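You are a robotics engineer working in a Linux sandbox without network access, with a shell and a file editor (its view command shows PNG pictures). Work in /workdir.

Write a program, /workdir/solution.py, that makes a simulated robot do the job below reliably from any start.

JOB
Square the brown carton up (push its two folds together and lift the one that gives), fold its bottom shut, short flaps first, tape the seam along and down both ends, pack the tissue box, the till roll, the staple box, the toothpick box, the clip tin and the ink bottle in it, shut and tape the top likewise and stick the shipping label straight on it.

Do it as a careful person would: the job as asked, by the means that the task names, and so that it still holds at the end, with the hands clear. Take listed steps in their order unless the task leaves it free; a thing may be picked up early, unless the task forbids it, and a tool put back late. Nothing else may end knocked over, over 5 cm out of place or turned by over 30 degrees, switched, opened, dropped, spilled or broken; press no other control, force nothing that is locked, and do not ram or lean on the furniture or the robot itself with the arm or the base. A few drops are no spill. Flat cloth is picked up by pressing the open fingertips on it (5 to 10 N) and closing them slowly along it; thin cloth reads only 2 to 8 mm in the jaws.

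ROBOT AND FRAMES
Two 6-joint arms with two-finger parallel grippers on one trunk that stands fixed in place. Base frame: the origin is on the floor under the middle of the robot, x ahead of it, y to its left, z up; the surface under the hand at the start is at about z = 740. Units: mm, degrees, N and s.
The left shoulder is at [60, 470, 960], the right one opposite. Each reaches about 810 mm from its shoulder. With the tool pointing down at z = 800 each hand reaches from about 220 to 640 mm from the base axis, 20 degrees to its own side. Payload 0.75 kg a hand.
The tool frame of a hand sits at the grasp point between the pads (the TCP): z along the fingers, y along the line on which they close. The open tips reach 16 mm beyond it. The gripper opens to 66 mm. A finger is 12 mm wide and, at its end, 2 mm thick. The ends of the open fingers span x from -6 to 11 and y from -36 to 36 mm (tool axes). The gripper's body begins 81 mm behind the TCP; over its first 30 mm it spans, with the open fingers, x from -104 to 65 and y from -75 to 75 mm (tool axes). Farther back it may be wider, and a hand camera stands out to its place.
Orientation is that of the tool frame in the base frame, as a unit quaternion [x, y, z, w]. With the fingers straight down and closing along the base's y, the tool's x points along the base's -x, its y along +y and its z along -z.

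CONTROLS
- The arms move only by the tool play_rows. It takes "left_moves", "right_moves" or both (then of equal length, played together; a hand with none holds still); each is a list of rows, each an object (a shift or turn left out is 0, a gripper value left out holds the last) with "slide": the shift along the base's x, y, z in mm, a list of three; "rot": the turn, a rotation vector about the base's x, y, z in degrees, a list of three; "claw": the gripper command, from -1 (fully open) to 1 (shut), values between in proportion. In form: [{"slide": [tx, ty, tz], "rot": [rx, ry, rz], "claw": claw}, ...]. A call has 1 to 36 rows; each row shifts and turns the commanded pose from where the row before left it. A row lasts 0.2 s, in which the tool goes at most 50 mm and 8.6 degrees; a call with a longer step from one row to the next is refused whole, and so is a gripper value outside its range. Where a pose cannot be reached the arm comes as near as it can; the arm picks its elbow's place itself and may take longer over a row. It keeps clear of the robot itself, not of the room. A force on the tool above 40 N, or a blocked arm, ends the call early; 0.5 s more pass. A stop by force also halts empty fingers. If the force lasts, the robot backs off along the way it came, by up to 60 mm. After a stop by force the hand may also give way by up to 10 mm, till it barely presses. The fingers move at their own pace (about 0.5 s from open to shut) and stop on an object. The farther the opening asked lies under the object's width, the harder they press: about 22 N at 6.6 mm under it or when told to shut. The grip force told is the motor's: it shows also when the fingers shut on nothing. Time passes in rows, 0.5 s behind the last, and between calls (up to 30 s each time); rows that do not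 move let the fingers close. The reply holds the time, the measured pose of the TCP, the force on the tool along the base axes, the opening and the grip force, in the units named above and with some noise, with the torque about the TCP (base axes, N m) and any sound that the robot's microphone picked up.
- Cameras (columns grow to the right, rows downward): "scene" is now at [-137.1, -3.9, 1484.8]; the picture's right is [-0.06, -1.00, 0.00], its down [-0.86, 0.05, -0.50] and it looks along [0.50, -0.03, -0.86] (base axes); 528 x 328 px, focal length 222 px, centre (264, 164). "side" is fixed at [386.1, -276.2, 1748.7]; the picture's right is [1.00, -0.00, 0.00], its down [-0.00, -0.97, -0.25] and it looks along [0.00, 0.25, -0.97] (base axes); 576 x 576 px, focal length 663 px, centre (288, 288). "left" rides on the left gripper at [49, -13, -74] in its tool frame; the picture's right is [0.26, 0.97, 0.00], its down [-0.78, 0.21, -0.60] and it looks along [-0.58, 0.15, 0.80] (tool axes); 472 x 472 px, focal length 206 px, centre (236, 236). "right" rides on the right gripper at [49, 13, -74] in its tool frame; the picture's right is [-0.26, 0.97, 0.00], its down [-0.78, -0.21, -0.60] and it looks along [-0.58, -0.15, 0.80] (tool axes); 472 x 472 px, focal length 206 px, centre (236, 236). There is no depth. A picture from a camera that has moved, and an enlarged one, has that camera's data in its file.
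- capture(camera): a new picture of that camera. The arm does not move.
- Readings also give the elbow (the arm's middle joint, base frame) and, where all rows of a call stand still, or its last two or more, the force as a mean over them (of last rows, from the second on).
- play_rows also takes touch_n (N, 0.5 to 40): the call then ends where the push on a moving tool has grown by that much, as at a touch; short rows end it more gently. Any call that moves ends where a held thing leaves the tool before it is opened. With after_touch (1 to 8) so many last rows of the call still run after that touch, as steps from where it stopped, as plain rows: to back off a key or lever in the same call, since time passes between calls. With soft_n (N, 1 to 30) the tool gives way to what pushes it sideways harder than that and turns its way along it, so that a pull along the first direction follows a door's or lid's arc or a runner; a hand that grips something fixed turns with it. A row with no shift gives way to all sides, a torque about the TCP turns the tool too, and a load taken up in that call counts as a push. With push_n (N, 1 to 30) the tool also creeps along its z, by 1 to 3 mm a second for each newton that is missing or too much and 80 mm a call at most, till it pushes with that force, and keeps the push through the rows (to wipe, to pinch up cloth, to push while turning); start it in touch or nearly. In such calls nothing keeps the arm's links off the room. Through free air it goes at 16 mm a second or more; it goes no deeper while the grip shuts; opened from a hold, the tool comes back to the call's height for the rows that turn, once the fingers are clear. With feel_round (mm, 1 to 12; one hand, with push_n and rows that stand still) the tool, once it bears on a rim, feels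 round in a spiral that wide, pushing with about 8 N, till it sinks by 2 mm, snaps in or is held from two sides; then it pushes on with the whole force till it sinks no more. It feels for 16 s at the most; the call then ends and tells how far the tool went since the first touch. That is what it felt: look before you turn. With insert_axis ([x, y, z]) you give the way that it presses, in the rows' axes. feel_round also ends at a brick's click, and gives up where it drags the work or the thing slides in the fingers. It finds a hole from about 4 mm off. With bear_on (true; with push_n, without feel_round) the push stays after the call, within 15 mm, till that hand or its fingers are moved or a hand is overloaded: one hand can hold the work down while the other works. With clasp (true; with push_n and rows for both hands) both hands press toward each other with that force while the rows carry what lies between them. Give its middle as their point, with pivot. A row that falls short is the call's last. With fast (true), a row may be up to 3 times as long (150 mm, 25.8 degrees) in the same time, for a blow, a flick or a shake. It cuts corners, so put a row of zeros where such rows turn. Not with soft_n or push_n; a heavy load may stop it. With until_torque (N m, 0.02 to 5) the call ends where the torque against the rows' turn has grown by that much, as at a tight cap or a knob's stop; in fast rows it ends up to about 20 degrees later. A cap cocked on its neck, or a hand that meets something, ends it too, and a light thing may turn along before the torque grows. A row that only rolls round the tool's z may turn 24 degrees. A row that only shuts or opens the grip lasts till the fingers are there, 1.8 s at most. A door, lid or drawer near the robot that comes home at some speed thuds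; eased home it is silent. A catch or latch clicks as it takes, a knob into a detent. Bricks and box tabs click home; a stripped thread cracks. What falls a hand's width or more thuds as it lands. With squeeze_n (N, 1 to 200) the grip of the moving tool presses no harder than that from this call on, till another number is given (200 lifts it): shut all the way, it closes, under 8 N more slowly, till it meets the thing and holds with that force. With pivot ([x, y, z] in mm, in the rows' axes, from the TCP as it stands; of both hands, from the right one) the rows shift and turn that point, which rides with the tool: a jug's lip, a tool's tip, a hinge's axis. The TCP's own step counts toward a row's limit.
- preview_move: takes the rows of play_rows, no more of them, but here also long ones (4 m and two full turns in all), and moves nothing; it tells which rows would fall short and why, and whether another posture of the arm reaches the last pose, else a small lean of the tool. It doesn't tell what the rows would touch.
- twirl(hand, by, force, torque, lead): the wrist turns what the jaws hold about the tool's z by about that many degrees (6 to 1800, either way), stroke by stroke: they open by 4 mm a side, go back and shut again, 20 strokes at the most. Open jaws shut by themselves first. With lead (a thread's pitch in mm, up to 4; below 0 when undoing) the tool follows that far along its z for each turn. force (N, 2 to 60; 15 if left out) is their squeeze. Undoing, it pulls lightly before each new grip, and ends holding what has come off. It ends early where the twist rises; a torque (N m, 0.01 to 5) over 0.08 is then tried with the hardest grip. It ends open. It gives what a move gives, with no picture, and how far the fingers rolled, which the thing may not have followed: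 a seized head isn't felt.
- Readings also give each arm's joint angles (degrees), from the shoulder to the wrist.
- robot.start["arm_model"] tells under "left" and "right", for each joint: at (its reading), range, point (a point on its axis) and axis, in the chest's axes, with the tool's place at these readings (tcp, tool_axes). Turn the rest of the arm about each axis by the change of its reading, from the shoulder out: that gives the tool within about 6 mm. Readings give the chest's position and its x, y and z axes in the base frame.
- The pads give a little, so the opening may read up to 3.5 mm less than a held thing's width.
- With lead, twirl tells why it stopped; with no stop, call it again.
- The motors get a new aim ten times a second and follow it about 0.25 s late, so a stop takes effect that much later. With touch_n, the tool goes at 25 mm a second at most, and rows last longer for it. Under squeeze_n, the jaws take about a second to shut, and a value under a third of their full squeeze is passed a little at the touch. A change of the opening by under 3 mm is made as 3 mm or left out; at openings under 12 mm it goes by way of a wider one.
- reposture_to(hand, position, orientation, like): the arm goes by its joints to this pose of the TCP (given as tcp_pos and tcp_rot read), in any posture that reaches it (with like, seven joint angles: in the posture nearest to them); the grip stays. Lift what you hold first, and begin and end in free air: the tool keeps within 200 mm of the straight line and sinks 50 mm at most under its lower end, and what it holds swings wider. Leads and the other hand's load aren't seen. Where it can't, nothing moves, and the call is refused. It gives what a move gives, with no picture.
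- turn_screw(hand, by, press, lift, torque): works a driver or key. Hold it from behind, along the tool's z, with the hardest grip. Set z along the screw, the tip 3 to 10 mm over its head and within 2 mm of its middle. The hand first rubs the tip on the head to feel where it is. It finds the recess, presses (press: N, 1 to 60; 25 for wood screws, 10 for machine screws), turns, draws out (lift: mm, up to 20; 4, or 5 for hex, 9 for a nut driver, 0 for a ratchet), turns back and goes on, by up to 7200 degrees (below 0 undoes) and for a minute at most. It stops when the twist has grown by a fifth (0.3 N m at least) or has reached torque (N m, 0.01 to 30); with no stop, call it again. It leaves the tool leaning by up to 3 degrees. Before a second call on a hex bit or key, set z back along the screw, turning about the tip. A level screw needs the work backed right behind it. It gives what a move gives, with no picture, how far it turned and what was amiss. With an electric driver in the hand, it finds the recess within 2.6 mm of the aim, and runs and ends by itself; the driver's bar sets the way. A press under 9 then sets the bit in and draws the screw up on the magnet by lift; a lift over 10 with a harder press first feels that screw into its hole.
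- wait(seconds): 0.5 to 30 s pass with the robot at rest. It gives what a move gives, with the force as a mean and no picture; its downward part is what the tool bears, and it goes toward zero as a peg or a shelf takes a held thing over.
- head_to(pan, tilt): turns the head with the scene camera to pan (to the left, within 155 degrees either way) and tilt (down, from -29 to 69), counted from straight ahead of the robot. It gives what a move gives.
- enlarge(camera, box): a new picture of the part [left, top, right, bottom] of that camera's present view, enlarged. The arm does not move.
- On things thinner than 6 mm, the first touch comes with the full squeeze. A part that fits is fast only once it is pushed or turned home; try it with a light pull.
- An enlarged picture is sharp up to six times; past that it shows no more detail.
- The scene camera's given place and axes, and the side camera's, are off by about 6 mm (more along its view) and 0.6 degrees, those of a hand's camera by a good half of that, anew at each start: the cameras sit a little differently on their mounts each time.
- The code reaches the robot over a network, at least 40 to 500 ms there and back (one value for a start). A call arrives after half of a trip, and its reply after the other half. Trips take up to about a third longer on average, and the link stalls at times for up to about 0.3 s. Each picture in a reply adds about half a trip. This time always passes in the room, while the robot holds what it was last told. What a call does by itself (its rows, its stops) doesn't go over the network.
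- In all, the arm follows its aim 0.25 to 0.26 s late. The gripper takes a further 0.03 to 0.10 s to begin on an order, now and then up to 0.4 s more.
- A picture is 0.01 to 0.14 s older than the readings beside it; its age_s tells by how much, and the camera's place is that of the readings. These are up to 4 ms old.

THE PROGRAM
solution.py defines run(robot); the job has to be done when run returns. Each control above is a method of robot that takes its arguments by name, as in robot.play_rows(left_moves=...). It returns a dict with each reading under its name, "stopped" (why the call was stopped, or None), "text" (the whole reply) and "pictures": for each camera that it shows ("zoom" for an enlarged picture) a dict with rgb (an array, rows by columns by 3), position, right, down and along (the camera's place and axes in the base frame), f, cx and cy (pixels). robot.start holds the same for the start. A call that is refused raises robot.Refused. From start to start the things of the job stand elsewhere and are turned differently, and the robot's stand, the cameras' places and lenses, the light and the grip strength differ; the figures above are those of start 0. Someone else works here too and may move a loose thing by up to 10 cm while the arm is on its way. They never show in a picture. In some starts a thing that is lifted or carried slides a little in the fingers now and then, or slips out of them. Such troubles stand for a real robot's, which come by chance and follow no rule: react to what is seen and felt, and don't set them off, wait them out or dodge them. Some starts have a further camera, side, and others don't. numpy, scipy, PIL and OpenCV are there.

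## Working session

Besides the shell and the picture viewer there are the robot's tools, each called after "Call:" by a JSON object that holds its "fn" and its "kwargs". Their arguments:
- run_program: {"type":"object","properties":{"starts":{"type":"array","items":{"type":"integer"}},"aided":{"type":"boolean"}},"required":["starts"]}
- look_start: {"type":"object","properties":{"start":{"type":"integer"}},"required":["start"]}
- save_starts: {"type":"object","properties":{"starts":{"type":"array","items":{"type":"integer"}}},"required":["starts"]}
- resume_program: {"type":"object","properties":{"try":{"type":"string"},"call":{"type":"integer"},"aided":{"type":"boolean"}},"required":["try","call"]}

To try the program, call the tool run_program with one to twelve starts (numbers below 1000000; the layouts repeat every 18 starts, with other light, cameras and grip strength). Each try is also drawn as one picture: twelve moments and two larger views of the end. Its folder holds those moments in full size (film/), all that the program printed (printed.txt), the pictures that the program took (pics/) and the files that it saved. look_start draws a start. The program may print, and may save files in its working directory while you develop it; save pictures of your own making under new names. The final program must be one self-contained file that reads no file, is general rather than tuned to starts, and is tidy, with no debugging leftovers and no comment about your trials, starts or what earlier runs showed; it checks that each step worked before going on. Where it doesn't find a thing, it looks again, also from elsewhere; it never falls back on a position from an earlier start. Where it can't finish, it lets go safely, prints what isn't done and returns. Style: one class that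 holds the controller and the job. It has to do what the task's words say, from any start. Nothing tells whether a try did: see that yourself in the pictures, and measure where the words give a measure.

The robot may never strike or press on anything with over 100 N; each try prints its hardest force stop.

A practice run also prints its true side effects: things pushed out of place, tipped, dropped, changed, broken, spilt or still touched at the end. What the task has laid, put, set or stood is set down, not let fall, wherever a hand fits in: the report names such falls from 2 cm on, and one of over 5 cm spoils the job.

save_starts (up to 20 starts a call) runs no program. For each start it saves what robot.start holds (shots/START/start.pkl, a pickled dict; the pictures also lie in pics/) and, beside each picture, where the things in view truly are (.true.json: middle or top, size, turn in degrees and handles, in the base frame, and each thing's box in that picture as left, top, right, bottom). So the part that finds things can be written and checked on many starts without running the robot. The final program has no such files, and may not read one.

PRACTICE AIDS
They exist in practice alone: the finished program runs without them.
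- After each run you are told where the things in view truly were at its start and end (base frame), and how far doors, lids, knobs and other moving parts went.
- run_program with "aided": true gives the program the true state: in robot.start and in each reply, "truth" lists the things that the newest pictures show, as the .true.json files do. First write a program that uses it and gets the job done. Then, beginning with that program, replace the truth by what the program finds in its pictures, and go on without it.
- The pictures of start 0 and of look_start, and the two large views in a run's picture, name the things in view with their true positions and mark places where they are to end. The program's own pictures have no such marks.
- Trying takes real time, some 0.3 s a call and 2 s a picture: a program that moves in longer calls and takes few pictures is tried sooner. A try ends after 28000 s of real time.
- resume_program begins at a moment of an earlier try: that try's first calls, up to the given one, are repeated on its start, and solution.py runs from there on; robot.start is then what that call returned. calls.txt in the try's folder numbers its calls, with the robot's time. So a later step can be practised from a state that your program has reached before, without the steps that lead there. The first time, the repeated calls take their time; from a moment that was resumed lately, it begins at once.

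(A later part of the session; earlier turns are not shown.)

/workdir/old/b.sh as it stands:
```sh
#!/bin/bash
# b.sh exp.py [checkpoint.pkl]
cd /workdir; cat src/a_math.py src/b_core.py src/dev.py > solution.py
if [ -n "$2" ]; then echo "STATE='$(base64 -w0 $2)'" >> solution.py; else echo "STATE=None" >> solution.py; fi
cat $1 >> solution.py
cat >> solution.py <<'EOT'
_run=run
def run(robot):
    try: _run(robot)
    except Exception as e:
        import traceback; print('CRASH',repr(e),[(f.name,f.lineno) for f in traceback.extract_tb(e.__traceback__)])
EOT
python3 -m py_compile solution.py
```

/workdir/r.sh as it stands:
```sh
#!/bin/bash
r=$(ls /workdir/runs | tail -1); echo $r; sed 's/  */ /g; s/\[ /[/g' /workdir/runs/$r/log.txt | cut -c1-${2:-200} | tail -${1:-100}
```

Call:
{"fn": "resume_program", "kwargs": {"try": "110_start41", "call": 116, "aided": true}}

```text
start 41: the program ran to its end; ended at 214 s after 19 calls; force stops 0; side effects: tc carton back bottom is still touched; picture: runs/118_start41/film.png
truly, at the start (base frame, mm): tissue box middle [482.0, 43.0, 768.0], turned -178.0 degrees; brown carton inside top [445.0, -181.0, 823.0], turned -91.0 degrees; till roll middle [477.0, 199.0, 776.0], turned 92.0 degrees; staple box middle [579.0, 46.0, 761.0], turned -178.0 degrees; toothpick box middle [574.0, 202.0, 763.0], turned -178.0 degrees; clip tin middle [576.0, 124.0, 762.0], turned 92.0 degrees; ink bottle middle [479.0, 121.0, 779.0], turned 92.0 degrees; shipping label middle [365.0, 117.0, 823.0], turned 92.0 degrees; label feeder middle [339.0, 116.0, 785.0], turned 92.0 degrees; goods board middle [445.0, 119.0, 744.0], turned 92.0 degrees; brown carton left bottom flap middle [402.0, -156.0, 748.0], turned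 to 0.0 degrees (shut 90.0, open 0.0); brown carton front bottom flap middle [398.0, -181.0, 742.0], turned to 0.0 degrees (shut 90.0, open 0.0); brown carton left wall middle [489.0, -156.0, 748.0], turned to 2.0 degrees (shut 90.0, open 0.0); brown carton back bottom flap middle [396.0, -341.0, 751.0], turned to 0.0 degrees (shut 90.0, open 0.0); brown carton left top flap middle [577.0, -157.0, 748.0], turned to 0.0 degrees (shut 90.0, open 0.0); brown carton back wall middle [488.0, -341.0, 751.0], turned to 178.0 degrees (shut 90.0, open 0.0)
truly, at the end (base frame, mm): brown carton middle [305.0, -216.0, 871.0], turned -76.0 degrees; tissue box middle [482.0, 43.0, 768.0], turned -178.0 degrees; brown carton inside top [384.0, -196.0, 916.0], turned -76.0 degrees; till roll middle [477.0, 199.0, 776.0], turned 92.0 degrees; staple box middle [579.0, 46.0, 761.0], turned -178.0 degrees; toothpick box middle [574.0, 202.0, 763.0], turned -178.0 degrees; clip tin middle [576.0, 124.0, 762.0], turned 92.0 degrees; ink bottle middle [479.0, 121.0, 779.0], turned 92.0 degrees; shipping label middle [365.0, 117.0, 823.0], turned 92.0 degrees; brown carton back bottom flap middle [468.0, -217.0, 963.0], turned to 0.1 degrees (shut 90.0, open 0.0); brown carton back wall middle [468.0, -217.0, 871.0], turned to 104.9 degrees (shut 90.0, open 0.0); brown carton left bottom flap middle [361.0, -113.0, 959.0], turned to 0.4 degrees (shut 90.0, open 0.0); brown carton right bottom flap middle [412.0, -320.0, 959.0], turned to -0.0 degrees (shut 90.0, open 0.0); brown carton front bottom flap middle [305.0, -216.0, 963.0], turned to 0.0 degrees (shut 90.0, open 0.0); brown carton left wall middle [361.0, -113.0, 871.0], turned to 75.1 degrees (shut 90.0, open 0.0); brown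 carton right wall middle [413.0, -320.0, 871.0], turned to 75.1 degrees (shut 90.0, open 0.0)
truly, parts that move: brown carton left bottom flap turns from 90 (shut) to 0 (open) degrees: 0 at the start, 0 to 0.4 on the way, 0.4 at the end; brown carton front bottom flap turns from 90 (shut) to 0 (open) degrees: 0 at the start, 0 to 0 on the way, 0 at the end; brown carton left wall turns from 90 (shut) to 0 (open) degrees: 2 at the start, 2 to 77.9 on the way, 75.1 at the end; brown carton back bottom flap turns from 90 (shut) to 0 (open) degrees: 0 at the start, -8.6 to 1.6 on the way, 0.1 at the end; brown carton left top flap turns from 90 (shut) to 0 (open) degrees: 0 at the start, 0 to 0 on the way, 0 at the end; brown carton back wall turns from 90 (shut) to 0 (open) degrees: 178 at the start, 102.1 to 178 on the way, 104.9 at the end; brown carton right bottom flap turns from 90 (shut) to 0 (open) degrees: -0 at the start, -0 to -0 on the way, -0 at the end; brown carton right wall turns from 90 (shut) to 0 (open) degrees: 77.9 at the start, 73.4 to 77.9 on the way, 75.1 at the end
```

```bash
cd /workdir && ./r.sh; echo; sed -n '/CHECKPOINT.*tape/,$p' runs/113_start70/log.txt | sed 's/  */ /g; s/\[ /[/g' | cut -c1-140 | head -52
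```

```text
118_start41
[111] RESYNC right [37.5 -29.6 90.5 -74.6 -24.1 119. ]
start op 35.4 (1.6, [469.0, -219.0, 1008.0], array([27.7, -0.4, -3.3]))
[114] release | r e=[1 -1 -2] r=0 f=[1 1 -1] op=36
released op 36.0 (-0.1, [468.0, -217.0, 963.0], array([13.5, 0.3, 39.7]))
pinched op 35.7 (0.3, [468.0, -217.0, 963.0], array([13. , 0.1, 39.4]))
2.4 32.9

CHECKPOINT 206 tape t=432
[224] grip right 21.6 26.3
[227] grasp at [359 226 -56] lean 1 a=-36 pin [-9 -4 0] wag [-1 0] q=0.67 TRUE [360 227 -57]
[229] grasp at [355 243 -46] lean 1 a=-36 pin [-10 -3 -1] wag [-1 0] q=0.68 TRUE [355 243 -47]
[231] grasp at [358 244 -44] lean 1 a=-41 pin [-11 -3 -2] wag [-1 0] q=0.67 TRUE [358 244 -45]
[233] grasp at [356 246 -44] lean 1 a=-45 pin [-10 -3 -2] wag [0 0] q=0.66 TRUE [357 246 -44]
[238] grasp at [138 -1 78] lean 20 a=-48 pin [-14 -4 0] wag [-1 0] q=0.66 TRUE [138 -3 77]
[242] grasp at [-141 7 74] lean 20 a=-48 pin [-17 -2 1] wag [-1 0] q=0.71 TRUE [-141 4 74]
[247] grasp at [-134 1 -44] lean 2 a=-48 pin [-16 -4 2] wag [-1 0] q=0.65 TRUE [-135 -1 -45]
[249] -128 0 -41 3 0 0 at [-130 8 -49] lean 3 a=-47 pin [-19 -2 0] wag [0 -1] q=0.62 TRUE [-129 3 -47] st [0 -1 2] 
[251] -120.5 0 -41 3 1.65 0 at [-124 6 -39] lean 3 a=-46 pin [-21 0 0] wag [0 -4] q=0.65 TRUE [-124 0 -36] st [0 -2 0] rip
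[253] -120.5 0 -41 3 3 0 at [-123 7 -39] lean 2 a=-45 pin [-21 -2 1] wag [0 -7] q=0.58 TRUE [-123 0 -36] st [0 -3 -1] rip
[255] -120.5 0 -30 3 3 0 at [-124 -5 -30] lean 3 a=-47 pin [-22 0 -1] wag [-2 -9] q=0.61 TRUE [-124 -11 -27] st [0 -4 -2] 
[257] -120.5 0 -17 3 3 0 at [-122 -6 -17] lean 2 a=-47 pin [-21 -1 1] wag [-5 -9] q=0.66 TRUE [-122 -12 -14] st [0 -4 -2] 
[259] -120.5 0 -17 3 3.9 0 at [-119 -12 -19] lean 1 a=-50 pin [-19 -3 2] wag [-9 -12] q=0.67 TRUE [-119 -16 -19] st [0 -6 0] 
[261] -120.5 0 -17 3 4.8 0 at [-117 -15 -18] lean 2 a=-53 pin [-20 -3 1] wag [-13 -15] q=0.71 TRUE [-117 -18 -18] st [0 -6 0] 
[263] -120.5 5 -17 3 4.8 0 at [-121 -3 -23] lean 4 a=-54 pin [-23 2 0] wag [-16 -19] q=0.66 TRUE [-122 -8 -21] st [0 -4 0] 
[265] -120.5 -5 -17 3 4.8 0 at [-118 -5 -14] lean 1 a=-55 pin [-24 -1 -1] wag [-17 -20] q=0.67 TRUE [-118 -12 -11] st [0 -5 -2] 
[267] -120.5 0 -4 3 4.8 0 at [-69 12 14] lean -8 a=-55 pin [-21 4 -1] wag [-12 -11] q=0.59 TRUE [-57 9 14] st [0 -7 -6] 
[269] -120.5 0 -4 3 4.8 0 at [-25 2 2] lean -14 a=-61 pin [-28 0 -4] wag [0 -2] q=0.63x2 TRUE [-25 -7 7] st [0 -15 -6] snap
[271] -120.5 0 -4 3 4.8 0 at [-55 -1 9] lean -7 a=-63 pin [-25 -4 -2] wag [0 0] q=0.66 TRUE [-54 -6 11] st [0 -15 -11] 
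[273] -120.5 5 -4 3 4.8 0 at [-58 0 9] lean -6 a=-67 pin [-23 -2 -1] wag [1 2] q=0.63 TRUE [-58 -4 9] st [0 -15 -15] 
[275] -120.5 -5 -4 3 4.8 0 at [-57 -1 10] lean -7 a=-69 pin [-23 -4 -1] wag [1 5] q=0.55 TRUE [-56 -5 11] st [0 -15 -15] 
[277] -126 0 -2 3 0 0 at [-69 -4 10] lean -10 a=-70 pin [-21 -5 0] wag [3 12] q=0.58 TRUE [-69 -7 10] st [-5 -14 -15] 
[279] -128 8 68 14 0 0 at [-166 3 53] lean 21 a=-66 pin [-22 -2 3] wag [0 4] q=0.72 TRUE [-167 0 52] st [-1 -6 -3] 
[281] -90 8 68 14 0 0 at [-99 -1 61] lean 15 a=-67 pin [-22 -2 3] wag [1 3] q=0.72 TRUE [-99 -3 60] st [3 -1 1] 
[283] -90 4 40 10 0 0 at [-98 -4 43] lean 12 a=-69 pin [-23 -3 1] wag [1 2] q=0.71 TRUE [-98 -6 42] st [4 -1 -1] 
[285] -90 0 17 8 0 0 at [-88 2 18] lean 8 a=-68 pin [-22 -3 3] wag [1 2] q=0.72 TRUE [-88 0 17] st [2 -1 -1] 
[287] -90 0 12 8 0 3.85 at [-90 2 10] lean 8 a=-67 pin [-23 -3 4] wag [1 2] q=0.71 TRUE [-90 -2 10] st [2 0 0] 
[289] -90 0 12 8 0 7 at [-90 -2 11] lean 8 a=-67 pin [-22 -3 3] wag [0 2] q=0.70 TRUE [-90 -4 10] st [2 0 0] 
[291] -90 0 12 8 0 9.1 at [-90 0 11] lean 8 a=-67 pin [-22 -3 4] wag [0 2] q=0.69 TRUE [-89 -3 10] st [2 0 0] 
[293] -90 0 12 8 0 11.2 at [-90 -2 11] lean 9 a=-67 pin [-22 -3 4] wag [0 2] q=0.69 TRUE [-90 -4 9] st [1 1 0] 
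[295] -90 5 12 8 0 11.2 at [-91 0 11] lean 8 a=-68 pin [-21 -3 3] wag [1 2] q=0.68 TRUE [-91 -3 10] st [3 3 0] 
[297] -90 -5 12 8 0 11.2 at [-90 -1 11] lean 9 a=-67 pin [-22 -3 3] wag [-1 2] q=0.69 TRUE [-90 -4 10] st [1 2 0] 
[299] -80 0 12 8 0 11.2 at [-90 -1 11] lean 10 a=-66 pin [-22 -3 3] wag [-1 1] q=0.70 TRUE [-90 -4 10] st [5 5 0] 
[301] -80 0 12 8 0 11.2 at [-89 -2 11] lean 11 a=-66 pin [-22 -3 4] wag [-2 0] q=0.68 TRUE [-89 -5 10] st [8 7 0] 
[303] -80 0 12 8 0 11.2 at [-88 -1 11] lean 10 a=-65 pin [-22 -3 4] wag [-2 0] q=0.69 TRUE [-88 -4 10] st [12 9 0] 
[305] -80 5 12 8 0 11.2 at [-86 -1 11] lean 11 a=-65 pin [-22 -2 4] wag [-1 -1] q=0.68 TRUE [-87 -3 9] st [15 12 0] 
[307] -80 -5 12 8 0 11.2 at [-76 0 10] lean 10 a=-66 pin [-22 -3 3] wag [-1 -1] q=0.70 TRUE [-76 -3 10] st [12 9 0] 
[309] -56 0 12 8 0 11.2 at [-59 0 10] lean 10 a=-65 pin [-23 -2 3] wag [-1 -1] q=0.68 TRUE [-59 -4 10] st [13 10 0] 
[311] -56 0 12 8 0 11.2 at [-56 0 9] lean 10 a=-65 pin [-22 -2 2] wag [-1 -1] q=0.70 TRUE [-56 -4 10] st [13 11 0] 
[313] -56 0 12 8 0 11.2 at [-55 2 9] lean 10 a=-65 pin [-23 -2 1] wag [-1 -1] q=0.68 TRUE [-56 -3 10] st [13 11 0] 
[315] -56 5 12 8 0 11.2 at [-56 0 10] lean 10 a=-66 pin [-22 -2 3] wag [-1 -1] q=0.68 TRUE [-56 -3 10] st [13 11 0] 
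[317] -56 -5 12 8 0 11.2 at [-52 3 9] lean 10 a=-65 pin [-23 -3 4] wag [-2 -1] q=0.67 TRUE [-53 -2 10] st [12 8 0] 
[319] -31 0 12 8 0 11.2 at [-40 -3 11] lean 12 a=-65 pin [-21 -2 3] wag [0 -2] q=0.72 TRUE [-40 -5 10] st [15 9 0] 
[321] -31 0 12 8 0 11.2 at [-33 -1 11] lean 10 a=-65 pin [-21 -3 3] wag [-1 -2] q=0.71 TRUE [-34 -3 10] st [15 9 0] 
[323] -31 0 12 8 0 11.2 at [-34 -2 10] lean 11 a=-66 pin [-21 -2 3] wag [-1 -2] q=0.70 TRUE [-35 -5 10] st [15 10 0] 
[325] -31 5 12 8 0 11.2 at [-33 0 10] lean 10 a=-67 pin [-20 -2 4] wag [-1 -2] q=0.68 TRUE [-33 -3 10] st [15 9 0] 
[327] -31 -5 12 8 0 11.2 at [-29 -2 11] lean 10 a=-67 pin [-20 -3 3] wag [-1 -2] q=0.69 TRUE [-28 -5 10] st [14 8 0] 
[329] -6 0 12 8 0 11.2 at [-9 -4 12] lean 10 a=-67 pin [-19 -4 5] wag [-1 -2] q=0.69 TRUE [-9 -5 10] st [15 9 0] 
[331] -6 0 12 8 0 11.2 at [-9 -5 12] lean 10 a=-67 pin [-19 -4 6] wag [-1 -2] q=0.68 TRUE [-8 -4 10] st [15 11 0] 
[333] -6 0 12 8 0 11.2 at [-7 -4 13] lean 10 a=-68 pin [-18 -4 6] wag [-1 -2] q=0.67 TRUE [-6 -4 10] st [15 10 0] 
```

```bash
cd /workdir && wc -l src/*.py && cat b.sh l.sh r.sh ck.sh && cat full.py
```

```text
   205 src/1_math.py
   186 src/2_shapes.py
   304 src/2_sight.py
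   272 src/3_motion.py
   218 src/4_look.py
   190 src/5_square.py
   156 src/6_fold.py
   205 src/7_tape.py
   177 src/8_pack.py
    94 src/9_label.py
   198 src/dev.py
  2205 total
#!/bin/bash
# b.sh exp.py [checkpoint.pkl]
cd /workdir; cat src/[0-9]*.py src/dev.py > solution.py
if [ -n "$2" ]; then echo "STATE='$(base64 -w0 $2)'" >> solution.py; else echo "STATE=None" >> solution.py; fi
cat $1 >> solution.py
cat >> solution.py <<'EOT'
_run=run
def run(robot):
    try: _run(robot)
    except Exception as e:
        print('CRASH',repr(e),[(f.name,f.lineno) for f in traceback.extract_tb(e.__traceback__)][2:])
    robot.head_to(pan=120,tilt=-20)
EOT
python3 -m py_compile solution.py
#!/bin/bash
# l.sh RUN [tail]
grep -v "^\[[0-9]*\] -\?[0-9.]* [0-9]* -\?[0-9]* [0-9]* " /workdir/runs/$1/log.txt | grep -v "^\[[45][0-9]\] .* moved" | sed 's/  */ /g; s/\[ /[/g; s/ TRUE.*//; s/CHECKPOINT/CK/' | cut -c1-200 | tail -${2:-100}
#!/bin/bash
r=$(ls /workdir/runs | tail -1); echo $r; sed 's/  */ /g; s/\[ /[/g' /workdir/runs/$r/log.txt | cut -c1-${2:-200} | tail -${1:-100}
#!/bin/bash
python3 -c "
import pickle
open('/workdir/out/ck.pkl','wb').write(pickle.load(open('/workdir/runs/$1.pkl','rb'))['state'])"
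def run(robot):
    b=Dev(robot,STATE)
    S=['get_bearings','square_up','shut','tape','turn_over','pack','shut','tape','label_box']
    for k in range(b.__dict__.get('stage',0),len(S)):
        b.stage=k
        if k: b.save(S[k])
        getattr(b,S[k])()
    b.peek('scene',b.on_top(0,0),130); print('ALL DONE')
```

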